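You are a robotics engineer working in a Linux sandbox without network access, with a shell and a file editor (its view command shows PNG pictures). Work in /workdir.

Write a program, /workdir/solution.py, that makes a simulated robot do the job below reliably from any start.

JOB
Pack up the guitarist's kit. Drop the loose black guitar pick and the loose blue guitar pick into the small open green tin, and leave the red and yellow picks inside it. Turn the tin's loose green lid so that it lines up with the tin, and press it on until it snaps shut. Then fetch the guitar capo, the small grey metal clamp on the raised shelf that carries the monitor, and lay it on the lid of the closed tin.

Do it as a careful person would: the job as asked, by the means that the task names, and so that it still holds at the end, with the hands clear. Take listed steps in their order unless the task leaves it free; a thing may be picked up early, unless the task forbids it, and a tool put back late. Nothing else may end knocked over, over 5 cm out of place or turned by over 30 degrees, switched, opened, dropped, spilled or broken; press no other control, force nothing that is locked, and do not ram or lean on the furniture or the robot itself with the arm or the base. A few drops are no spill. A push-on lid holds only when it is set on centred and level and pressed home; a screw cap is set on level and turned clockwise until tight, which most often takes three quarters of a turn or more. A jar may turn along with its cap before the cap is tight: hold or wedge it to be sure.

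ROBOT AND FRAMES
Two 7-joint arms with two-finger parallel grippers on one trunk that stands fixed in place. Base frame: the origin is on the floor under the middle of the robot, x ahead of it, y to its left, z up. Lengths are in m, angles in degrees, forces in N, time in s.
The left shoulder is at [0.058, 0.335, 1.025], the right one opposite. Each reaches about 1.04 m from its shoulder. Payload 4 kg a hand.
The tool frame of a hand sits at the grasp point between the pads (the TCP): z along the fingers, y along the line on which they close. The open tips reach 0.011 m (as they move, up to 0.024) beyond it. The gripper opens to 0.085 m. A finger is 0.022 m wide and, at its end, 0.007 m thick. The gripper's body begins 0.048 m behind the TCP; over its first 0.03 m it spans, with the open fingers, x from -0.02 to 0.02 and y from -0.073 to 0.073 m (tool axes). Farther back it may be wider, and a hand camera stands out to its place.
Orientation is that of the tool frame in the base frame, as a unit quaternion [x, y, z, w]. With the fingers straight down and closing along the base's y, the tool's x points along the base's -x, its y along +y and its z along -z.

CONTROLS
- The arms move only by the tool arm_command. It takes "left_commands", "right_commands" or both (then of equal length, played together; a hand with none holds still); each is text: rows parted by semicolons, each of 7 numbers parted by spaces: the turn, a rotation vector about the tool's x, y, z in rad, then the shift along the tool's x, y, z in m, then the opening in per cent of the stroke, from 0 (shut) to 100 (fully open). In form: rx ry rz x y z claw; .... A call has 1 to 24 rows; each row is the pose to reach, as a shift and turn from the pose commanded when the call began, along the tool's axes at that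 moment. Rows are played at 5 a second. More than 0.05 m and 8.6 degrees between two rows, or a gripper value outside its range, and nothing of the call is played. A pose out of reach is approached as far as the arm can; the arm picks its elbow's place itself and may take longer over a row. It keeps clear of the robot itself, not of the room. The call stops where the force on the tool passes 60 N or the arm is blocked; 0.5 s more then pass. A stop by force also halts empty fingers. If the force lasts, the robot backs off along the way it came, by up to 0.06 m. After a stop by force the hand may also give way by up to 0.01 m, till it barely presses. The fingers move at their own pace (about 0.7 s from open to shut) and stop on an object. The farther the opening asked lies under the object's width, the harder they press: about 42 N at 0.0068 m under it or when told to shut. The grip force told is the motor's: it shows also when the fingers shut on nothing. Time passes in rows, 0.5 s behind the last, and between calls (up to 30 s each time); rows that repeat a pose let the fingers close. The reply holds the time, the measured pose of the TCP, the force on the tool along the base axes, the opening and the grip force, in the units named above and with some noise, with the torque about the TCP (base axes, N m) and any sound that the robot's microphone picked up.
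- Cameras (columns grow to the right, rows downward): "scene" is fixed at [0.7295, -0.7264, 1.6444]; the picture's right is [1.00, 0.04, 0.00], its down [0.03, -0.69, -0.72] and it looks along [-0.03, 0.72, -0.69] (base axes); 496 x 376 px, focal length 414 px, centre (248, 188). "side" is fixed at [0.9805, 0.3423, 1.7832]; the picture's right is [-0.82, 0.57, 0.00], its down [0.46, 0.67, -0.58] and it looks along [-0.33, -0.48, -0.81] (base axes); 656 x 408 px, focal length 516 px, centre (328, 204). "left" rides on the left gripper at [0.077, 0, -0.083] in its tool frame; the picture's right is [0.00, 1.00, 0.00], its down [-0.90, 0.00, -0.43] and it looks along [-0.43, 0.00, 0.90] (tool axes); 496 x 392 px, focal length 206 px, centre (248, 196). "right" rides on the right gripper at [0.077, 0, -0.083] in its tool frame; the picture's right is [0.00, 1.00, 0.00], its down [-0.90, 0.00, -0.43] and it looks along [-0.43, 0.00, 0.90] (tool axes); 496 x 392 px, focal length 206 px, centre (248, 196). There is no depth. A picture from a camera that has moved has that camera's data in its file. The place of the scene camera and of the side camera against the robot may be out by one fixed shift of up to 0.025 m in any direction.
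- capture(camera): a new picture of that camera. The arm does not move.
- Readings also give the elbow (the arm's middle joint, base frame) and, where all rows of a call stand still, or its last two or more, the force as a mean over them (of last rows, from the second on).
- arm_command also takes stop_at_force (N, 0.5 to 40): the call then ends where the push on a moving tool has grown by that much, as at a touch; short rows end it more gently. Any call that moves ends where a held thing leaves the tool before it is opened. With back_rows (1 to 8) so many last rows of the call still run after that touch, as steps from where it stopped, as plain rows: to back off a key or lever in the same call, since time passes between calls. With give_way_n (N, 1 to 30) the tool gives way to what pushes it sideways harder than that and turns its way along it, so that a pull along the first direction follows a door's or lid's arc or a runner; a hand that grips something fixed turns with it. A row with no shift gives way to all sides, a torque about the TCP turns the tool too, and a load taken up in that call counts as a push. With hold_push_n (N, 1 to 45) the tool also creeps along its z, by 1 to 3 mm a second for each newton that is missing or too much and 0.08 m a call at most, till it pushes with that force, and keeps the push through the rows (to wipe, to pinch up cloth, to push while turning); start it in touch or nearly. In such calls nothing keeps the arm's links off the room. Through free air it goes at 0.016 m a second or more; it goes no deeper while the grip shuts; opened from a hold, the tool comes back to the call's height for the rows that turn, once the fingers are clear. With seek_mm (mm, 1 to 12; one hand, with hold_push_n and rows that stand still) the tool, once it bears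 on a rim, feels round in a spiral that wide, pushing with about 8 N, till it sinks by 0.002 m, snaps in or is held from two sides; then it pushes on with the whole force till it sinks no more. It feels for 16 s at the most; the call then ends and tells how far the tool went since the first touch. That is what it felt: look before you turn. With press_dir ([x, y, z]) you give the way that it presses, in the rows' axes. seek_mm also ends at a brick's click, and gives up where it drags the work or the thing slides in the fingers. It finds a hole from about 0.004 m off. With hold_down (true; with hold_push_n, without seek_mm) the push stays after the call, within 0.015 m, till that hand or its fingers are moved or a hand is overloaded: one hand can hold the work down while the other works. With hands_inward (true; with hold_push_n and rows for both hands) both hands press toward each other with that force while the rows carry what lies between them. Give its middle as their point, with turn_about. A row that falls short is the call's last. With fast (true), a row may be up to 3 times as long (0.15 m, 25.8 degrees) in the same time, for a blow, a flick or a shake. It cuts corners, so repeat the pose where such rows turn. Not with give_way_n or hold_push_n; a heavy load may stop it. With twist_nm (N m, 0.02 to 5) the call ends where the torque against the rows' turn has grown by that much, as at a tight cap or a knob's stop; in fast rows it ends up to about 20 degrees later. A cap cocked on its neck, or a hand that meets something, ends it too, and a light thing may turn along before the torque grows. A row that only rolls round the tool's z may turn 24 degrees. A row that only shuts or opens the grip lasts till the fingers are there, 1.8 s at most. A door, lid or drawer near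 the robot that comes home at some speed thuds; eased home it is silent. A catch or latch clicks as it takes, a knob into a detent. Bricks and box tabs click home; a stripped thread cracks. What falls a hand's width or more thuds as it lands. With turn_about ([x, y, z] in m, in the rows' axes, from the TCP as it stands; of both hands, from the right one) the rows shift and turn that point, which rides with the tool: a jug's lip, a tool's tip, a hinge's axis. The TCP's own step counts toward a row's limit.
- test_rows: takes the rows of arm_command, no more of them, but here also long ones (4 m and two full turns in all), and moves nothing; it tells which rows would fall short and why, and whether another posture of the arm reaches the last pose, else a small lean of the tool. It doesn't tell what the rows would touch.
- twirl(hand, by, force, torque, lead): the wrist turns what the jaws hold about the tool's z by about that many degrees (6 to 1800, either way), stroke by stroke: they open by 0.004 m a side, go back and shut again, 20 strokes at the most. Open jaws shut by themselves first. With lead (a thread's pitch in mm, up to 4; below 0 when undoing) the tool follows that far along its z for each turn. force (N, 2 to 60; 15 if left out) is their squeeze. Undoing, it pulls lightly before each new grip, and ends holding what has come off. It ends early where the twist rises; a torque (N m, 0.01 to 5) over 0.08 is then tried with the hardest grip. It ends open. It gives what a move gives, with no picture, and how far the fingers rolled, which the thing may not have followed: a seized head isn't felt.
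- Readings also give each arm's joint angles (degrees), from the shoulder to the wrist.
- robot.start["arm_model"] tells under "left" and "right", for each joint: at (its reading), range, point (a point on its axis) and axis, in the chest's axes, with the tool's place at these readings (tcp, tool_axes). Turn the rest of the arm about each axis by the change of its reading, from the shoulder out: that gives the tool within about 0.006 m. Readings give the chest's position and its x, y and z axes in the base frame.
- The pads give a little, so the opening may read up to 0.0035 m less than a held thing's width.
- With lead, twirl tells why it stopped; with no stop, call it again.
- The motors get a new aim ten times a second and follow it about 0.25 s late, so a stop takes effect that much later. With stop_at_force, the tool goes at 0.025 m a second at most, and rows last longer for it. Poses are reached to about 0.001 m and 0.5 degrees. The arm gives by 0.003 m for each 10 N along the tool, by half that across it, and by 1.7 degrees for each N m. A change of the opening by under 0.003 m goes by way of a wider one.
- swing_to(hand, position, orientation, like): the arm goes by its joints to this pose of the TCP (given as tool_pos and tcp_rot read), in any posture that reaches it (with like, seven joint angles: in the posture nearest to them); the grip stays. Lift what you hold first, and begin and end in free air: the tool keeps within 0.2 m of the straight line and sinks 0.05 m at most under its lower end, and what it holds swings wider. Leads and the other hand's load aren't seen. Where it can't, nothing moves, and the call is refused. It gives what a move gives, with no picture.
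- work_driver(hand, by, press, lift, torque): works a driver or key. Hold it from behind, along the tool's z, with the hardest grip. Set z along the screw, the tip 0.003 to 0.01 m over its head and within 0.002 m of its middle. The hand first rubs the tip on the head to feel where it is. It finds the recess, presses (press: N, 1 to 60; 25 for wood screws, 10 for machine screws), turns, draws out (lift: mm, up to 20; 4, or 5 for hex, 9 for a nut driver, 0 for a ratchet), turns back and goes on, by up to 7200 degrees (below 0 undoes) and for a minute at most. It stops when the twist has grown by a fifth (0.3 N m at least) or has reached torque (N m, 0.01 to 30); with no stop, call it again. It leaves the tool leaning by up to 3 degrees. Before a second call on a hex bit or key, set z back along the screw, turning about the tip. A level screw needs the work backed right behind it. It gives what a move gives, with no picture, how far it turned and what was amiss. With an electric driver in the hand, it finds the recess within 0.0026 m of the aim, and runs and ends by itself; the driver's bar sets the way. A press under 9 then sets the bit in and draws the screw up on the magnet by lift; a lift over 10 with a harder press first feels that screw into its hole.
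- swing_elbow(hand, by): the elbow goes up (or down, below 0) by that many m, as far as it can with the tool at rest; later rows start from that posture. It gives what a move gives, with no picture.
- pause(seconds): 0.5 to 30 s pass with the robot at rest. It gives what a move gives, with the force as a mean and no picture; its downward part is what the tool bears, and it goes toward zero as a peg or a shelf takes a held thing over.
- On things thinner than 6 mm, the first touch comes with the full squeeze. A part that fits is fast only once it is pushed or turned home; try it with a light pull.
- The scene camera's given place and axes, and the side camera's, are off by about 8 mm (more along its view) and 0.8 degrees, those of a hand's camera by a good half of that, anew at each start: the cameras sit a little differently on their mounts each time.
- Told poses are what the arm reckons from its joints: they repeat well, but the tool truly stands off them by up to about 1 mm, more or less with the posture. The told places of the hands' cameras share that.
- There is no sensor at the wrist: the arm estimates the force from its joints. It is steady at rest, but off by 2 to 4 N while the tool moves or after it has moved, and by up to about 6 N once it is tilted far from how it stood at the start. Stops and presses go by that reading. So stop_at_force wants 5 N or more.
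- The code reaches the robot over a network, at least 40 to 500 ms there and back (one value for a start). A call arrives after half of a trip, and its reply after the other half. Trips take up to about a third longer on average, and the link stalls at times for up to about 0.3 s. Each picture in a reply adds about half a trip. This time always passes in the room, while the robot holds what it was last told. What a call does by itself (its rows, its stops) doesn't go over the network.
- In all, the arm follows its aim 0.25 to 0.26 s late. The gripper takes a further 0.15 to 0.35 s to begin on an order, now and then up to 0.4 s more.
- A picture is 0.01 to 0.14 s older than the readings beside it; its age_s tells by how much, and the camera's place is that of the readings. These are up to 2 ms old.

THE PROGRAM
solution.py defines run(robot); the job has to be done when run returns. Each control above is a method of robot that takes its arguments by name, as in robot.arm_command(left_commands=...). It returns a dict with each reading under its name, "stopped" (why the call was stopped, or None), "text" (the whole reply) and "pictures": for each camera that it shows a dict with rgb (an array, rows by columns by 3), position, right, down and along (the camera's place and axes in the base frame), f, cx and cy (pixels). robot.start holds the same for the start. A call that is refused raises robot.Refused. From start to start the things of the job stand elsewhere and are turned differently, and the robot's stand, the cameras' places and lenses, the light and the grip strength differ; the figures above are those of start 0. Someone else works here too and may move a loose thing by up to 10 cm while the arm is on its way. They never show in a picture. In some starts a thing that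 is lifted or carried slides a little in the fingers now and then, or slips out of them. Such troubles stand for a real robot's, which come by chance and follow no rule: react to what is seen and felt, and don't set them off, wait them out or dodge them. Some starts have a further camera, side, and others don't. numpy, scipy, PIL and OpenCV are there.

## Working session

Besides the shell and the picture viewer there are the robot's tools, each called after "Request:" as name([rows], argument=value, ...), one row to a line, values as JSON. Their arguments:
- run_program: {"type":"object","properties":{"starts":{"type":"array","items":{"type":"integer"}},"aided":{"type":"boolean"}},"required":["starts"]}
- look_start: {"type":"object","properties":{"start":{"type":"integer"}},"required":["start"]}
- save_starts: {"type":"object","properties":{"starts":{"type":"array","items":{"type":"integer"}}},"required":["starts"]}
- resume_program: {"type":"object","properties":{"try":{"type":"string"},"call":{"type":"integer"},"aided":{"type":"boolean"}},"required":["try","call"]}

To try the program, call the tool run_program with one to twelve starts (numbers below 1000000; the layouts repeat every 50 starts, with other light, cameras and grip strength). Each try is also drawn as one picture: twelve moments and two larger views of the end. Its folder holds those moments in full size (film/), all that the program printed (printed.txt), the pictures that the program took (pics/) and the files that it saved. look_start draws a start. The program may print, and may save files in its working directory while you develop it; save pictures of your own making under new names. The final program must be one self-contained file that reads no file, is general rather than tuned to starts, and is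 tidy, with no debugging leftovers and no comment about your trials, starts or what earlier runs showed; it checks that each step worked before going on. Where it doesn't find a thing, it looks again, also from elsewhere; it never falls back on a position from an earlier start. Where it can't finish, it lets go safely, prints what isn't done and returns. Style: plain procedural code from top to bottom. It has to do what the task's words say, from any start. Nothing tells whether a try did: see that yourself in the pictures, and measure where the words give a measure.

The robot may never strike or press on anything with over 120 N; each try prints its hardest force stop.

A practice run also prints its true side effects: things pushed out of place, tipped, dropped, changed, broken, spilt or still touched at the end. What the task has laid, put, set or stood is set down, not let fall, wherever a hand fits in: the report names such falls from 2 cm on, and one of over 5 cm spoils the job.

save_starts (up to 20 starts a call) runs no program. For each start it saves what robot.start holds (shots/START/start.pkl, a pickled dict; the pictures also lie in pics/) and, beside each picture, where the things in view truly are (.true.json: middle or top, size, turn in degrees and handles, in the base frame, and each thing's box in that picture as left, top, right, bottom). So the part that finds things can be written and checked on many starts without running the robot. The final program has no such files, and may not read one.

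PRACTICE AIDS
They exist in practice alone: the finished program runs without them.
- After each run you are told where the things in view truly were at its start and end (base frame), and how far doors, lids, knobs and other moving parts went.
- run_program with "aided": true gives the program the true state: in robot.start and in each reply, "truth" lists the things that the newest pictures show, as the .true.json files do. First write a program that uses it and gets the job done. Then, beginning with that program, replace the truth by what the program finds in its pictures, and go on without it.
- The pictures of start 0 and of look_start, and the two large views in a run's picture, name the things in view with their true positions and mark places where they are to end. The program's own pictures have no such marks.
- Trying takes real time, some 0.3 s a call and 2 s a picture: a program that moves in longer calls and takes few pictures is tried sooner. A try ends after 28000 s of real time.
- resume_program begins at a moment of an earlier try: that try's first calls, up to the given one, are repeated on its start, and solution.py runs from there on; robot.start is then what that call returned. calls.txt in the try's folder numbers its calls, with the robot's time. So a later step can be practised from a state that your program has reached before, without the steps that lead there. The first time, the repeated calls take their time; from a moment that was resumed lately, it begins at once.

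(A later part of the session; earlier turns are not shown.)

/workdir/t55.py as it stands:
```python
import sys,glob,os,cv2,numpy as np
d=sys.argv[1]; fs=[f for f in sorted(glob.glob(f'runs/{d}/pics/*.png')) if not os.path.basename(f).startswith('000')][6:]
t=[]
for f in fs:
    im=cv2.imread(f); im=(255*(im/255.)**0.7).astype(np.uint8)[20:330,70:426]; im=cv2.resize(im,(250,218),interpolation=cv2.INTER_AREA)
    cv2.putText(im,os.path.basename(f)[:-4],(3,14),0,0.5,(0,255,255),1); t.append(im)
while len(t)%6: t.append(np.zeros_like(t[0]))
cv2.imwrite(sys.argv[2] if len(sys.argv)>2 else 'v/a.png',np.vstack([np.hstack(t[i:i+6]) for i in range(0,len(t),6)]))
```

Request:
run_program(starts=[1230,1232,1233,1234,1236,1237,1239,1241,1243,1244,1245,1247])

```text
start 1230: the program ran to its end; ended at 217 s after 111 calls; force stops 0; side effects: none; picture: runs/117_start1230/film.png
truly, at the start (base frame, m): guitar pick middle [0.744, -0.029, 0.821], turned 117.0 degrees; pick tin middle [0.608, 0.032, 0.83], turned 16.0 degrees; guitar pick middle [0.747, 0.155, 0.821], turned 62.0 degrees; guitar capo middle [0.988, -0.308, 0.987], turned -93.0 degrees; tin lid middle [0.63, 0.2, 0.824], turned -90.0 degrees; guitar pick middle [0.614, 0.016, 0.825], turned 106.0 degrees; guitar pick middle [0.605, 0.051, 0.825], turned 106.0 degrees
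truly, at the end (base frame, m): guitar pick middle [0.617, 0.03, 0.825], turned 152.0 degrees; pick tin middle [0.617, 0.031, 0.83], turned 17.0 degrees; guitar pick middle [0.618, 0.033, 0.826], turned 32.0 degrees; guitar capo middle [0.62, 0.034, 0.853], turned -69.0 degrees; tin lid middle [0.617, 0.031, 0.839], turned -163.0 degrees; gel wrist rest middle [0.596, -0.609, 0.828]; pop filter middle [0.378, -0.865, 1.02], turned to -0.0 degrees (shut 0.0, open -60.0); keypad zero key middle [0.71, -0.471, 0.827], slid to -0.0 (shut 0.0, open 0.002); forward arrow key middle [0.71, -0.439, 0.827], slid to -0.0 (shut 0.0, open 0.002); down arrow key middle [0.71, -0.421, 0.827], slid to -0.0 (shut 0.0, open 0.002); back arrow key middle [0.71, -0.403, 0.827], slid to -0.0 (shut 0.0, open 0.002); second ctrl key middle [0.71, -0.375, 0.827], slid to -0.0 (shut 0.0, open 0.002); keypad enter key middle [0.719, -0.517, 0.827], slid to -0.0 (shut 0.0, open 0.002); second fn key middle [0.71, -0.353, 0.827], slid to -0.0 (shut 0.0, open 0.002); up arrow key middle [0.728, -0.421, 0.827], slid to -0.0 (shut 0.0, open 0.002); menu key middle [0.71, -0.332, 0.827], slid to -0.0 (shut 0.0, open 0.002)
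truly, parts that move: forward arrow key slides from 0 (shut) to 2 (open) mm: -0 at the start, -0 to -0 on the way, -0 at the end; down arrow key slides from 0 (shut) to 2 (open) mm: -0 at the start, -0 to -0 on the way, -0 at the end; keypad zero key slides from 0 (shut) to 2 (open) mm: -0 at the start, -0 to -0 on the way, -0 at the end; back arrow key slides from 0 (shut) to 2 (open) mm: -0 at the start, -0 to -0 on the way, -0 at the end; keypad dot key slides from 0 (shut) to 2 (open) mm: -0 at the start, -0 to -0 on the way, -0 at the end; second ctrl key slides from 0 (shut) to 2 (open) mm: -0 at the start, -0 to -0 on the way, -0 at the end; second fn key slides from 0 (shut) to 2 (open) mm: -0 at the start, -0 to -0 on the way, -0 at the end; pop filter turns from 0 (shut) to -60 (open) degrees: -0 at the start, -0 to -0 on the way, -0 at the end
Done.

start 1232: the program ran to its end; ended at 282 s after 145 calls; force stops 0; side effects: none; picture: runs/117_start1232/film.png
truly, at the start (base frame, m): guitar pick middle [0.792, 0.025, 0.821], turned -164.0 degrees; pick tin middle [0.784, 0.123, 0.83], turned 22.0 degrees; guitar pick middle [0.551, 0.373, 0.821], turned -163.0 degrees; guitar capo middle [0.988, -0.258, 0.987], turned -93.0 degrees; tin lid middle [0.63, 0.25, 0.824], turned -90.0 degrees
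truly, at the end (base frame, m): guitar pick middle [0.791, 0.122, 0.826], turned -146.0 degrees; pick tin middle [0.791, 0.123, 0.83], turned 23.0 degrees; guitar pick middle [0.79, 0.122, 0.827], turned 164.0 degrees; guitar capo middle [0.794, 0.126, 0.852], turned -59.0 degrees; tin lid middle [0.791, 0.123, 0.838], turned -157.0 degrees; gel wrist rest middle [0.596, -0.56, 0.828]; pop filter middle [0.378, -0.815, 1.02], turned to -0.0 degrees (shut 0.0, open -60.0); keypad enter key middle [0.719, -0.467, 0.827], slid to -0.0 (shut 0.0, open 0.002); second ctrl key middle [0.71, -0.326, 0.827], slid to -0.0 (shut 0.0, open 0.002); second fn key middle [0.71, -0.303, 0.827], slid to -0.0 (shut 0.0, open 0.002); instant print middle [0.825, 0.522, 0.981], turned -86.0 degrees
truly, parts that move: pop filter turns from 0 (shut) to -60 (open) degrees: -0 at the start, -0 to -0 on the way, -0 at the end; keypad zero key slides from 0 (shut) to 2 (open) mm: -0 at the start, -0 to -0 on the way, -0 at the end; forward arrow key slides from 0 (shut) to 2 (open) mm: -0 at the start, -0 to -0 on the way, -0 at the end; down arrow key slides from 0 (shut) to 2 (open) mm: -0 at the start, -0 to -0 on the way, -0 at the end; keypad enter key slides from 0 (shut) to 2 (open) mm: -0 at the start, -0 to -0 on the way, -0 at the end; back arrow key slides from 0 (shut) to 2 (open) mm: -0 at the start, -0 to -0 on the way, -0 at the end; keypad three key slides from 0 (shut) to 2 (open) mm: -0 at the start, -0 to -0 on the way, -0 at the end; keypad two key slides from 0 (shut) to 2 (open) mm: -0 at the start, -0 to -0 on the way, -0 at the end
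Done.

start 1233: the program ran to its end; ended at 283 s after 132 calls; force stops 0; side effects: none; picture: runs/117_start1233/film.png
truly, at the start (base frame, m): guitar pick middle [0.716, 0.09, 0.821], turned -95.0 degrees; pick tin middle [0.61, -0.03, 0.83], turned -113.0 degrees; guitar pick middle [0.814, -0.036, 0.821], turned 73.0 degrees; guitar capo middle [0.988, -0.308, 0.987], turned -93.0 degrees; tin lid middle [0.63, 0.2, 0.824], turned -90.0 degrees
truly, at the end (base frame, m): guitar pick middle [0.612, -0.035, 0.826], turned -34.0 degrees; pick tin middle [0.612, -0.036, 0.83], turned -113.0 degrees; guitar pick middle [0.615, -0.035, 0.827], turned 32.0 degrees; guitar capo middle [0.613, -0.031, 0.853], turned -49.0 degrees; tin lid middle [0.613, -0.035, 0.839], turned -113.0 degrees; gel wrist rest middle [0.596, -0.61, 0.828]; keypad zero key middle [0.71, -0.472, 0.827], slid to -0.0 (shut 0.0, open 0.002); forward arrow key middle [0.71, -0.44, 0.827], slid to -0.0 (shut 0.0, open 0.002); pop filter middle [0.378, -0.865, 1.02], turned to -0.0 degrees (shut 0.0, open -60.0); down arrow key middle [0.71, -0.421, 0.827], slid to -0.0 (shut 0.0, open 0.002); keypad dot key middle [0.71, -0.499, 0.827], slid to -0.0 (shut 0.0, open 0.002); back arrow key middle [0.71, -0.403, 0.827], slid to -0.0 (shut 0.0, open 0.002); second ctrl key middle [0.71, -0.376, 0.827], slid to -0.0 (shut 0.0, open 0.002); keypad enter key middle [0.719, -0.517, 0.827], slid to -0.0 (shut 0.0, open 0.002); second fn key middle [0.71, -0.353, 0.827], slid to -0.0 (shut 0.0, open 0.002); keypad one key middle [0.728, -0.462, 0.827], slid to -0.0 (shut 0.0, open 0.002)
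truly, parts that move: forward arrow key slides from 0 (shut) to 2 (open) mm: -0 at the start, -0 to -0 on the way, -0 at the end; keypad zero key slides from 0 (shut) to 2 (open) mm: -0 at the start, -0 to -0 on the way, -0 at the end; down arrow key slides from 0 (shut) to 2 (open) mm: -0 at the start, -0 to -0 on the way, -0 at the end; back arrow key slides from 0 (shut) to 2 (open) mm: -0 at the start, -0 to -0 on the way, -0 at the end; keypad dot key slides from 0 (shut) to 2 (open) mm: -0 at the start, -0 to -0 on the way, -0 at the end; second ctrl key slides from 0 (shut) to 2 (open) mm: -0 at the start, -0 to -0 on the way, -0 at the end; pop filter turns from 0 (shut) to -60 (open) degrees: -0 at the start, -0 to -0 on the way, -0 at the end; second fn key slides from 0 (shut) to 2 (open) mm: -0 at the start, -0 to -0 on the way, -0 at the end
Done.

start 1234: the program ran to its end; ended at 203 s after 109 calls; force stops 0; side effects: none; picture: runs/117_start1234/film.png
truly, at the start (base frame, m): guitar pick middle [0.771, 0.065, 0.821], turned -106.0 degrees; pick tin middle [0.768, 0.001, 0.83], turned -170.0 degrees; guitar pick middle [0.813, 0.296, 0.821], turned 80.0 degrees; guitar capo middle [0.988, -0.308, 0.987], turned -93.0 degrees; tin lid middle [0.63, 0.2, 0.824], turned -90.0 degrees
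truly, at the end (base frame, m): guitar pick middle [0.774, -0.001, 0.826], turned -155.0 degrees; pick tin middle [0.774, -0.002, 0.83], turned -170.0 degrees; guitar pick middle [0.777, -0.006, 0.827], turned 57.0 degrees; guitar capo middle [0.778, 0.0, 0.853], turned -80.0 degrees; tin lid middle [0.774, -0.003, 0.839], turned -170.0 degrees; gel wrist rest middle [0.596, -0.61, 0.828]; keypad zero key middle [0.71, -0.472, 0.827], slid to -0.0 (shut 0.0, open 0.002); pop filter middle [0.378, -0.865, 1.02], turned to -0.0 degrees (shut 0.0, open -60.0); back arrow key middle [0.71, -0.403, 0.827], slid to -0.0 (shut 0.0, open 0.002); second ctrl key middle [0.71, -0.376, 0.827], slid to -0.0 (shut 0.0, open 0.002); second fn key middle [0.71, -0.353, 0.827], slid to -0.0 (shut 0.0, open 0.002); menu key middle [0.71, -0.332, 0.827], slid to -0.0 (shut 0.0, open 0.002); second shift key middle [0.728, -0.364, 0.827], slid to -0.0 (shut 0.0, open 0.002); second alt key middle [0.71, -0.309, 0.827], slid to -0.0 (shut 0.0, open 0.002); instant print middle [0.825, 0.472, 0.981], turned -86.0 degrees; enter key middle [0.746, -0.369, 0.827], slid to -0.0 (shut 0.0, open 0.002)
truly, parts that move: keypad zero key slides from 0 (shut) to 2 (open) mm: -0 at the start, -0 to -0 on the way, -0 at the end; second ctrl key slides from 0 (shut) to 2 (open) mm: -0 at the start, -0 to -0 on the way, -0 at the end; pop filter turns from 0 (shut) to -60 (open) degrees: -0 at the start, -0 to -0 on the way, -0 at the end; keypad enter key slides from 0 (shut) to 2 (open) mm: -0 at the start, -0 to -0 on the way, -0 at the end; menu key slides from 0 (shut) to 2 (open) mm: -0 at the start, -0 to -0 on the way, -0 at the end; second shift key slides from 0 (shut) to 2 (open) mm: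 -0 at the start, -0 to -0 on the way, -0 at the end; second alt key slides from 0 (shut) to 2 (open) mm: -0 at the start, -0 to -0 on the way, -0 at the end; input load knob turns from 0 (shut) to 270 (open) degrees: 190 at the start, 190 to 190 on the way, 190 at the end
Done.

start 1236: the program ran to its end; ended at 194 s after 110 calls; force stops 0; side effects: none; picture: runs/117_start1236/film.png
truly, at the start (base frame, m): guitar pick middle [0.617, 0.154, 0.821], turned -124.0 degrees; pick tin middle [0.771, 0.192, 0.83], turned 101.0 degrees; guitar pick middle [0.646, 0.321, 0.821], turned -31.0 degrees; guitar capo middle [0.988, -0.258, 0.987], turned -93.0 degrees; tin lid middle [0.63, 0.25, 0.824], turned -90.0 degrees
truly, at the end (base frame, m): guitar pick middle [0.79, 0.208, 0.826], turned 96.0 degrees; pick tin middle [0.777, 0.188, 0.83], turned 100.0 degrees; guitar pick middle [0.776, 0.187, 0.825], turned -12.0 degrees; guitar capo middle [0.779, 0.191, 0.852], turned -39.0 degrees; tin lid middle [0.777, 0.188, 0.838], turned -80.0 degrees; gel wrist rest middle [0.596, -0.559, 0.828]; pop filter middle [0.378, -0.815, 1.02], turned to -0.0 degrees (shut 0.0, open -60.0); keypad zero key middle [0.71, -0.421, 0.827], slid to -0.0 (shut 0.0, open 0.002); forward arrow key middle [0.71, -0.389, 0.827], slid to -0.0 (shut 0.0, open 0.002); keypad enter key middle [0.719, -0.467, 0.827], slid to -0.0 (shut 0.0, open 0.002); down arrow key middle [0.71, -0.371, 0.827], slid to -0.0 (shut 0.0, open 0.002); back arrow key middle [0.71, -0.353, 0.827], slid to -0.0 (shut 0.0, open 0.002); keypad two key middle [0.728, -0.431, 0.827], slid to -0.0 (shut 0.0, open 0.002); keypad one key middle [0.728, -0.412, 0.827], slid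 to -0.0 (shut 0.0, open 0.002); second ctrl key middle [0.71, -0.325, 0.827], slid to -0.0 (shut 0.0, open 0.002); up arrow key middle [0.728, -0.371, 0.827], slid to -0.0 (shut 0.0, open 0.002)
truly, parts that move: pop filter turns from 0 (shut) to -60 (open) degrees: -0 at the start, -0 to -0 on the way, -0 at the end; keypad zero key slides from 0 (shut) to 2 (open) mm: -0 at the start, -0 to -0 on the way, -0 at the end; forward arrow key slides from 0 (shut) to 2 (open) mm: -0 at the start, -0 to -0 on the way, -0 at the end; down arrow key slides from 0 (shut) to 2 (open) mm: -0 at the start, -0 to -0 on the way, -0 at the end; keypad enter key slides from 0 (shut) to 2 (open) mm: -0 at the start, -0 to -0 on the way, -0 at the end; back arrow key slides from 0 (shut) to 2 (open) mm: -0 at the start, -0 to -0 on the way, -0 at the end; keypad two key slides from 0 (shut) to 2 (open) mm: -0 at the start, -0 to -0 on the way, -0 at the end; keypad one key slides from 0 (shut) to 2 (open) mm: -0 at the start, -0 to -0 on the way, -0 at the end
Done.

start 1237: the program ran to its end; ended at 224 s after 111 calls; force stops 0; side effects: none; picture: runs/117_start1237/film.png
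truly, at the start (base frame, m): guitar pick middle [0.617, -0.018, 0.821], turned -63.0 degrees; pick tin middle [0.673, 0.106, 0.83], turned -13.0 degrees; guitar pick middle [0.649, -0.048, 0.821], turned 160.0 degrees; guitar capo middle [0.988, -0.308, 0.987], turned -93.0 degrees; tin lid middle [0.63, 0.2, 0.824], turned -90.0 degrees
truly, at the end (base frame, m): guitar pick middle [0.677, 0.099, 0.826], turned -19.0 degrees; pick tin middle [0.678, 0.1, 0.83], turned -13.0 degrees; guitar pick middle [0.677, 0.101, 0.827], turned 159.0 degrees; guitar capo middle [0.68, 0.105, 0.852], turned -69.0 degrees; tin lid middle [0.678, 0.1, 0.838], turned 167.0 degrees; gel wrist rest middle [0.596, -0.61, 0.828]; pop filter middle [0.378, -0.865, 1.02], turned to -0.0 degrees (shut 0.0, open -60.0); keypad zero key middle [0.71, -0.472, 0.827], slid to -0.0 (shut 0.0, open 0.002); back arrow key middle [0.71, -0.403, 0.827], slid to -0.0 (shut 0.0, open 0.002); second ctrl key middle [0.71, -0.376, 0.827], slid to -0.0 (shut 0.0, open 0.002); keypad enter key middle [0.719, -0.517, 0.827], slid to -0.0 (shut 0.0, open 0.002); second fn key middle [0.71, -0.353, 0.827], slid to -0.0 (shut 0.0, open 0.002); menu key middle [0.71, -0.332, 0.827], slid to -0.0 (shut 0.0, open 0.002); second shift key middle [0.728, -0.364, 0.827], slid to -0.0 (shut 0.0, open 0.002); instant print middle [0.825, 0.472, 0.981], turned -86.0 degrees; second alt key middle [0.71, -0.309, 0.827], slid to -0.0 (shut 0.0, open 0.002)
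truly, parts that move: forward arrow key slides from 0 (shut) to 2 (open) mm: -0 at the start, -0 to -0 on the way, -0 at the end; keypad zero key slides from 0 (shut) to 2 (open) mm: -0 at the start, -0 to -0 on the way, -0 at the end; back arrow key slides from 0 (shut) to 2 (open) mm: -0 at the start, -0 to -0 on the way, -0 at the end; keypad dot key slides from 0 (shut) to 2 (open) mm: -0 at the start, -0 to -0 on the way, -0 at the end; second ctrl key slides from 0 (shut) to 2 (open) mm: -0 at the start, -0 to -0 on the way, -0 at the end; pop filter turns from 0 (shut) to -60 (open) degrees: -0 at the start, -0 to -0 on the way, -0 at the end; second fn key slides from 0 (shut) to 2 (open) mm: -0 at the start, -0 to -0 on the way, -0 at the end; keypad enter key slides from 0 (shut) to 2 (open) mm: -0 at the start, -0 to -0 on the way, -0 at the end
Done.

start 1239: the program ran to its end; ended at 226 s after 104 calls; force stops 0; side effects: none; picture: runs/117_start1239/film.png
truly, at the start (base frame, m): guitar pick middle [0.67, 0.067, 0.821], turned -158.0 degrees; pick tin middle [0.569, 0.003, 0.83], turned -33.0 degrees; guitar pick middle [0.873, 0.112, 0.821], turned 80.0 degrees; guitar capo middle [0.988, -0.308, 0.987], turned -93.0 degrees; tin lid middle [0.63, 0.2, 0.824], turned -90.0 degrees; guitar pick middle [0.561, -0.012, 0.825], turned 57.0 degrees; guitar pick middle [0.581, 0.018, 0.825], turned 57.0 degrees
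truly, at the end (base frame, m): guitar pick middle [0.573, -0.004, 0.826], turned -147.0 degrees; pick tin middle [0.572, -0.004, 0.83], turned -33.0 degrees; guitar pick middle [0.575, -0.011, 0.827], turned 33.0 degrees; guitar capo middle [0.572, 0.001, 0.853], turned -70.0 degrees; tin lid middle [0.572, -0.005, 0.839], turned 147.0 degrees; gel wrist rest middle [0.596, -0.61, 0.828]; keypad zero key middle [0.71, -0.472, 0.827], slid to -0.0 (shut 0.0, open 0.002); pop filter middle [0.378, -0.865, 1.02], turned to -0.0 degrees (shut 0.0, open -60.0); second ctrl key middle [0.71, -0.376, 0.827], slid to -0.0 (shut 0.0, open 0.002); keypad enter key middle [0.719, -0.517, 0.827], slid to -0.0 (shut 0.0, open 0.002); second fn key middle [0.71, -0.353, 0.827], slid to -0.0 (shut 0.0, open 0.002); menu key middle [0.71, -0.332, 0.827], slid to -0.0 (shut 0.0, open 0.002); second shift key middle [0.728, -0.364, 0.827], slid to -0.0 (shut 0.0, open 0.002); second alt key middle [0.71, -0.309, 0.827], slid to -0.0 (shut 0.0, open 0.002); instant print middle [0.825, 0.472, 0.981], turned -86.0 degrees; slash key middle [0.728, -0.33, 0.827], slid to -0.0 (shut 0.0, open 0.002)
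truly, parts that move: keypad zero key slides from 0 (shut) to 2 (open) mm: -0 at the start, -0 to -0 on the way, -0 at the end; down arrow key slides from 0 (shut) to 2 (open) mm: -0 at the start, -0 to -0 on the way, -0 at the end; back arrow key slides from 0 (shut) to 2 (open) mm: -0 at the start, -0 to -0 on the way, -0 at the end; second ctrl key slides from 0 (shut) to 2 (open) mm: -0 at the start, -0 to -0 on the way, -0 at the end; second fn key slides from 0 (shut) to 2 (open) mm: -0 at the start, -0 to -0 on the way, -0 at the end; pop filter turns from 0 (shut) to -60 (open) degrees: -0 at the start, -0 to -0 on the way, -0 at the end; keypad enter key slides from 0 (shut) to 2 (open) mm: -0 at the start, -0 to -0 on the way, -0 at the end; up arrow key slides from 0 (shut) to 2 (open) mm: -0 at the start, -0 to -0 on the way, -0 at the end
Done.

start 1241: the program ran to its end; ended at 295 s after 165 calls; force stops 0; side effects: none; picture: runs/117_start1241/film.png
truly, at the start (base frame, m): guitar pick middle [0.645, 0.016, 0.821], turned 151.0 degrees; pick tin middle [0.626, 0.319, 0.83], turned 137.0 degrees; guitar pick middle [0.835, -0.022, 0.821], turned 148.0 degrees; guitar capo middle [0.988, -0.308, 0.987], turned -93.0 degrees; tin lid middle [0.63, 0.2, 0.824], turned -90.0 degrees
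truly, at the end (base frame, m): guitar pick middle [0.641, 0.311, 0.825], turned 174.0 degrees; pick tin middle [0.639, 0.312, 0.83], turned 137.0 degrees; guitar pick middle [0.641, 0.31, 0.826], turned 174.0 degrees; guitar capo middle [0.64, 0.318, 0.853], turned -30.0 degrees; tin lid middle [0.639, 0.312, 0.839], turned -44.0 degrees; gel wrist rest middle [0.596, -0.61, 0.828]; guitar pick middle [0.628, 0.297, 0.825], turned -138.0 degrees; guitar pick middle [0.655, 0.321, 0.825], turned -142.0 degrees; keypad zero key middle [0.71, -0.472, 0.827], slid to -0.0 (shut 0.0, open 0.002); forward arrow key middle [0.71, -0.44, 0.827], slid to -0.0 (shut 0.0, open 0.002); down arrow key middle [0.71, -0.421, 0.827], slid to -0.0 (shut 0.0, open 0.002); keypad dot key middle [0.71, -0.499, 0.827], slid to -0.0 (shut 0.0, open 0.002); pop filter middle [0.378, -0.865, 1.02], turned to -0.0 degrees (shut 0.0, open -60.0); back arrow key middle [0.71, -0.403, 0.827], slid to -0.0 (shut 0.0, open 0.002); second ctrl key middle [0.71, -0.376, 0.827], slid to -0.0 (shut 0.0, open 0.002); keypad enter key middle [0.719, -0.517, 0.827], slid to -0.0 (shut 0.0, open 0.002)
truly, parts that move: forward arrow key slides from 0 (shut) to 2 (open) mm: -0 at the start, -0 to -0 on the way, -0 at the end; keypad zero key slides from 0 (shut) to 2 (open) mm: -0 at the start, -0 to -0 on the way, -0 at the end; down arrow key slides from 0 (shut) to 2 (open) mm: -0 at the start, -0 to -0 on the way, -0 at the end; back arrow key slides from 0 (shut) to 2 (open) mm: -0 at the start, -0 to -0 on the way, -0 at the end; keypad dot key slides from 0 (shut) to 2 (open) mm: -0 at the start, -0 to -0 on the way, -0 at the end; second ctrl key slides from 0 (shut) to 2 (open) mm: -0 at the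 start, -0 to -0 on the way, -0 at the end; pop filter turns from 0 (shut) to -60 (open) degrees: -0 at the start, -0 to -0 on the way, -0 at the end; keypad enter key slides from 0 (shut) to 2 (open) mm: -0 at the start, -0 to -0 on the way, -0 at the end
Done.

start 1243: the program ran to its end; ended at 213 s after 114 calls; force stops 0; side effects: none; picture: runs/117_start1243/film.png
truly, at the start (base frame, m): guitar pick middle [0.558, 0.131, 0.821], turned -17.0 degrees; pick tin middle [0.73, 0.11, 0.83], turned -77.0 degrees; guitar pick middle [0.839, 0.345, 0.821], turned 165.0 degrees; guitar capo middle [0.988, -0.308, 0.987], turned -93.0 degrees; tin lid middle [0.63, 0.2, 0.824], turned -90.0 degrees
truly, at the end (base frame, m): guitar pick middle [0.737, 0.105, 0.825], turned -20.0 degrees; pick tin middle [0.737, 0.105, 0.83], turned -78.0 degrees; guitar pick middle [0.737, 0.105, 0.826], turned 162.0 degrees; guitar capo middle [0.736, 0.106, 0.852], turned -49.0 degrees; tin lid middle [0.737, 0.105, 0.838], turned -78.0 degrees; gel wrist rest middle [0.596, -0.61, 0.828]; pop filter middle [0.378, -0.865, 1.02], turned to -0.0 degrees (shut 0.0, open -60.0); second shift key middle [0.728, -0.364, 0.827], slid to -0.0 (shut 0.0, open 0.002); instant print middle [0.825, 0.472, 0.981], turned -86.0 degrees
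truly, parts that move: keypad zero key slides from 0 (shut) to 2 (open) mm: -0 at the start, -0 to -0 on the way, -0 at the end; back arrow key slides from 0 (shut) to 2 (open) mm: -0 at the start, -0 to -0 on the way, -0 at the end; keypad dot key slides from 0 (shut) to 2 (open) mm: -0 at the start, -0 to -0 on the way, -0 at the end; second ctrl key slides from 0 (shut) to 2 (open) mm: -0 at the start, -0 to -0 on the way, -0 at the end; second fn key slides from 0 (shut) to 2 (open) mm: -0 at the start, -0 to -0 on the way, -0 at the end; pop filter turns from 0 (shut) to -60 (open) degrees: -0 at the start, -0 to -0 on the way, -0 at the end; keypad enter key slides from 0 (shut) to 2 (open) mm: -0 at the start, -0 to -0 on the way, -0 at the end; menu key slides from 0 (shut) to 2 (open) mm: -0 at the start, -0 to -0 on the way, -0 at the end
Done.

start 1244: the program ran to its end; ended at 240 s after 116 calls; force stops 0; side effects: none; picture: runs/117_start1244/film.png
truly, at the start (base frame, m): guitar pick middle [0.565, -0.113, 0.821], turned 60.0 degrees; pick tin middle [0.692, -0.092, 0.83], turned 39.0 degrees; guitar pick middle [0.57, -0.071, 0.821], turned 106.0 degrees; guitar capo middle [0.988, -0.358, 0.987], turned -93.0 degrees; tin lid middle [0.63, 0.15, 0.824], turned -90.0 degrees
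truly, at the end (base frame, m): guitar pick middle [0.698, -0.095, 0.826], turned 19.0 degrees; pick tin middle [0.698, -0.093, 0.83], turned 38.0 degrees; guitar pick middle [0.697, -0.093, 0.827], turned 146.0 degrees; guitar capo middle [0.697, -0.091, 0.852], turned -60.0 degrees; tin lid middle [0.698, -0.093, 0.838], turned -141.0 degrees; gel wrist rest middle [0.596, -0.659, 0.828]; back arrow key middle [0.71, -0.453, 0.827], slid to -0.0 (shut 0.0, open 0.002); down arrow key middle [0.71, -0.471, 0.827], slid to -0.0 (shut 0.0, open 0.002); forward arrow key middle [0.71, -0.489, 0.827], slid to -0.0 (shut 0.0, open 0.002); second ctrl key middle [0.71, -0.425, 0.827], slid to -0.0 (shut 0.0, open 0.002); second fn key middle [0.71, -0.403, 0.827], slid to -0.0 (shut 0.0, open 0.002); keypad zero key middle [0.71, -0.521, 0.827], slid to -0.0 (shut 0.0, open 0.002); menu key middle [0.71, -0.382, 0.827], slid to -0.0 (shut 0.0, open 0.002); second alt key middle [0.71, -0.359, 0.827], slid to -0.0 (shut 0.0, open 0.002); up arrow key middle [0.728, -0.471, 0.827], slid to -0.0 (shut 0.0, open 0.002); second shift key middle [0.728, -0.414, 0.827], slid to -0.0 (shut 0.0, open 0.002)
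truly, parts that move: back arrow key slides from 0 (shut) to 2 (open) mm: -0 at the start, -0 to -0 on the way, -0 at the end; down arrow key slides from 0 (shut) to 2 (open) mm: -0 at the start, -0 to -0 on the way, -0 at the end; second ctrl key slides from 0 (shut) to 2 (open) mm: -0 at the start, -0 to -0 on the way, -0 at the end; forward arrow key slides from 0 (shut) to 2 (open) mm: -0 at the start, -0 to -0 on the way, -0 at the end; second fn key slides from 0 (shut) to 2 (open) mm: -0 at the start, -0 to -0 on the way, -0 at the end; menu key slides from 0 (shut) to 2 (open) mm: -0 at the start, -0 to -0 on the way, -0 at the end; keypad zero key slides from 0 (shut) to 2 (open) mm: -0 at the start, -0 to -0 on the way, -0 at the end; second alt key slides from 0 (shut) to 2 (open) mm: -0 at the start, -0 to -0 on the way, -0 at the end
Done.

start 1245: the program ran to its end; ended at 220 s after 109 calls; force stops 0; side effects: none; picture: runs/117_start1245/film.png
truly, at the start (base frame, m): guitar pick middle [0.698, -0.025, 0.821], turned -154.0 degrees; pick tin middle [0.627, -0.075, 0.83], turned 95.0 degrees; guitar pick middle [0.595, 0.366, 0.821], turned 68.0 degrees; guitar capo middle [0.988, -0.308, 0.987], turned -93.0 degrees; tin lid middle [0.63, 0.2, 0.824], turned -90.0 degrees; guitar pick middle [0.608, -0.075, 0.825], turned -175.0 degrees
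truly, at the end (base frame, m): guitar pick middle [0.633, -0.079, 0.825], turned -156.0 degrees; pick tin middle [0.632, -0.079, 0.83], turned 96.0 degrees; guitar pick middle [0.63, -0.079, 0.826], turned 33.0 degrees; guitar capo middle [0.634, -0.074, 0.853], turned -49.0 degrees; tin lid middle [0.632, -0.079, 0.839], turned -84.0 degrees; gel wrist rest middle [0.596, -0.61, 0.828]; pop filter middle [0.378, -0.865, 1.02], turned to -0.0 degrees (shut 0.0, open -60.0); keypad zero key middle [0.71, -0.472, 0.827], slid to -0.0 (shut 0.0, open 0.002); second ctrl key middle [0.71, -0.376, 0.827], slid to -0.0 (shut 0.0, open 0.002); keypad enter key middle [0.719, -0.517, 0.827], slid to -0.0 (shut 0.0, open 0.002); second fn key middle [0.71, -0.353, 0.827], slid to -0.0 (shut 0.0, open 0.002); menu key middle [0.71, -0.332, 0.827], slid to -0.0 (shut 0.0, open 0.002); second shift key middle [0.728, -0.364, 0.827], slid to -0.0 (shut 0.0, open 0.002); second alt key middle [0.71, -0.309, 0.827], slid to -0.0 (shut 0.0, open 0.002); instant print middle [0.825, 0.472, 0.981], turned -86.0 degrees; slash key middle [0.728, -0.33, 0.827], slid to -0.0 (shut 0.0, open 0.002)
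truly, parts that move: keypad zero key slides from 0 (shut) to 2 (open) mm: -0 at the start, -0 to -0 on the way, -0 at the end; down arrow key slides from 0 (shut) to 2 (open) mm: -0 at the start, -0 to -0 on the way, -0 at the end; back arrow key slides from 0 (shut) to 2 (open) mm: -0 at the start, -0 to -0 on the way, -0 at the end; second ctrl key slides from 0 (shut) to 2 (open) mm: -0 at the start, -0 to -0 on the way, -0 at the end; pop filter turns from 0 (shut) to -60 (open) degrees: -0 at the start, -0 to -0 on the way, -0 at the end; second fn key slides from 0 (shut) to 2 (open) mm: -0 at the start, -0 to -0 on the way, -0 at the end; keypad enter key slides from 0 (shut) to 2 (open) mm: -0 at the start, -0 to -0 on the way, -0 at the end; up arrow key slides from 0 (shut) to 2 (open) mm: -0 at the start, -0 to -0 on the way, -0 at the end
Done.

start 1247: the program ran to its end; ended at 227 s after 122 calls; force stops 0; side effects: none; picture: runs/117_start1247/film.png
truly, at the start (base frame, m): guitar pick middle [0.775, -0.057, 0.821], turned -10.0 degrees; pick tin middle [0.657, 0.026, 0.83], turned -44.0 degrees; guitar pick middle [0.843, 0.092, 0.821], turned 174.0 degrees; guitar capo middle [0.988, -0.308, 0.987], turned -93.0 degrees; tin lid middle [0.63, 0.2, 0.824], turned -90.0 degrees
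truly, at the end (base frame, m): guitar pick middle [0.662, 0.024, 0.826], turned 29.0 degrees; pick tin middle [0.663, 0.025, 0.83], turned -44.0 degrees; guitar pick middle [0.663, 0.023, 0.827], turned 155.0 degrees; guitar capo middle [0.66, 0.026, 0.852], turned -69.0 degrees; tin lid middle [0.663, 0.025, 0.838], turned -44.0 degrees; gel wrist rest middle [0.596, -0.61, 0.828]; pop filter middle [0.378, -0.865, 1.02], turned to -0.0 degrees (shut 0.0, open -60.0); keypad zero key middle [0.71, -0.472, 0.827], slid to -0.0 (shut 0.0, open 0.002); keypad enter key middle [0.719, -0.517, 0.827], slid to -0.0 (shut 0.0, open 0.002); menu key middle [0.71, -0.332, 0.827], slid to -0.0 (shut 0.0, open 0.002); second shift key middle [0.728, -0.364, 0.827], slid to -0.0 (shut 0.0, open 0.002); second alt key middle [0.71, -0.309, 0.827], slid to -0.0 (shut 0.0, open 0.002); instant print middle [0.825, 0.472, 0.981], turned -86.0 degrees; slash key middle [0.728, -0.33, 0.827], slid to -0.0 (shut 0.0, open 0.002)
truly, parts that move: keypad zero key slides from 0 (shut) to 2 (open) mm: -0 at the start, -0 to -0 on the way, -0 at the end; keypad dot key slides from 0 (shut) to 2 (open) mm: -0 at the start, -0 to -0 on the way, -0 at the end; second ctrl key slides from 0 (shut) to 2 (open) mm: -0 at the start, -0 to -0 on the way, -0 at the end; pop filter turns from 0 (shut) to -60 (open) degrees: -0 at the start, -0 to -0 on the way, -0 at the end; keypad enter key slides from 0 (shut) to 2 (open) mm: -0 at the start, -0 to -0 on the way, -0 at the end; menu key slides from 0 (shut) to 2 (open) mm: -0 at the start, -0 to -0 on the way, -0 at the end; second shift key slides from 0 (shut) to 2 (open) mm: -0 at the start, -0 to -0 on the way, -0 at the end; second alt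 key slides from 0 (shut) to 2 (open) mm: -0 at the start, -0 to -0 on the way, -0 at the end
Done.
```

```bash
cd /workdir && for s in 1232 1233 1241 1247 1236; do python3 t55.py 117_start$s v/r$s.png; done; for s in 1230 1232 1233 1234 1236 1237 1239 1241 1243 1244 1245 1247; do echo $s $(ls runs/117_start$s/pics/*.png | wc -l); done; head -c 1500 runs/117_start1241/calls.txt
```

```text
1230 27
1232 34
1233 30
1234 29
1236 27
1237 28
1239 28
1241 37
1243 29
1244 30
1245 29
1247 30
1 5.4 s arm_command
2 6.2 s arm_command
3 11.8 s arm_command
4 12.8 s arm_command
5 12.9 s capture
6 14.6 s arm_command
7 14.7 s capture
8 16.2 s arm_command
9 16.3 s capture
10 20.1 s arm_command
11 23.6 s arm_command
12 23.7 s capture
13 25.2 s arm_command
14 25.3 s capture
15 26.8 s arm_command
16 26.9 s capture
17 45.0 s arm_command
18 48.5 s arm_command
19 49.5 s arm_command
20 49.6 s capture
21 51.9 s arm_command
22 54.4 s arm_command
23 55.6 s arm_command
24 56.8 s arm_command
25 58.1 s arm_command
26 59.1 s arm_command
27 59.3 s capture
28 61.4 s arm_command
29 63.8 s arm_command
30 65.0 s arm_command
31 66.2 s arm_command
32 67.5 s arm_command
33 69.8 s arm_command
34 71.1 s arm_command
35 71.9 s arm_command
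36 73.5 s arm_command
37 74.3 s arm_command
38 75.8 s arm_command
39 75.9 s capture
40 78.1 s arm_command
41 78.2 s capture
42 80.3 s arm_command
43 82.7 s arm_command
44 83.9 s arm_command
45 85.2 s arm_command
46 86.4 s arm_command
47 88.3 s arm_command
48 90.2 s arm_command
49 90.3 s capture
50 92.6 s arm_command
51 94.8 s arm_command
52 96.3 s arm_command
53 97.2 s arm_command
54 98.6 s arm_command
55 98.7 s capture
56 105.1 s arm_command
57 106.9 s arm_command
58 107.0 s capture
59 109.9 s arm_command
60 112.3 s arm_command
61 113.5 s arm_command
62 114.8 s arm_command
63 116.0 s arm_command
64 119.8 s arm_command
65 121.4 s arm_command
66 121.5 s capture
67 124.3 s arm_command
68 126.5 s arm_command
69 128.1 s arm_command
70 129.1 s arm_command
71 130.7 s a
```

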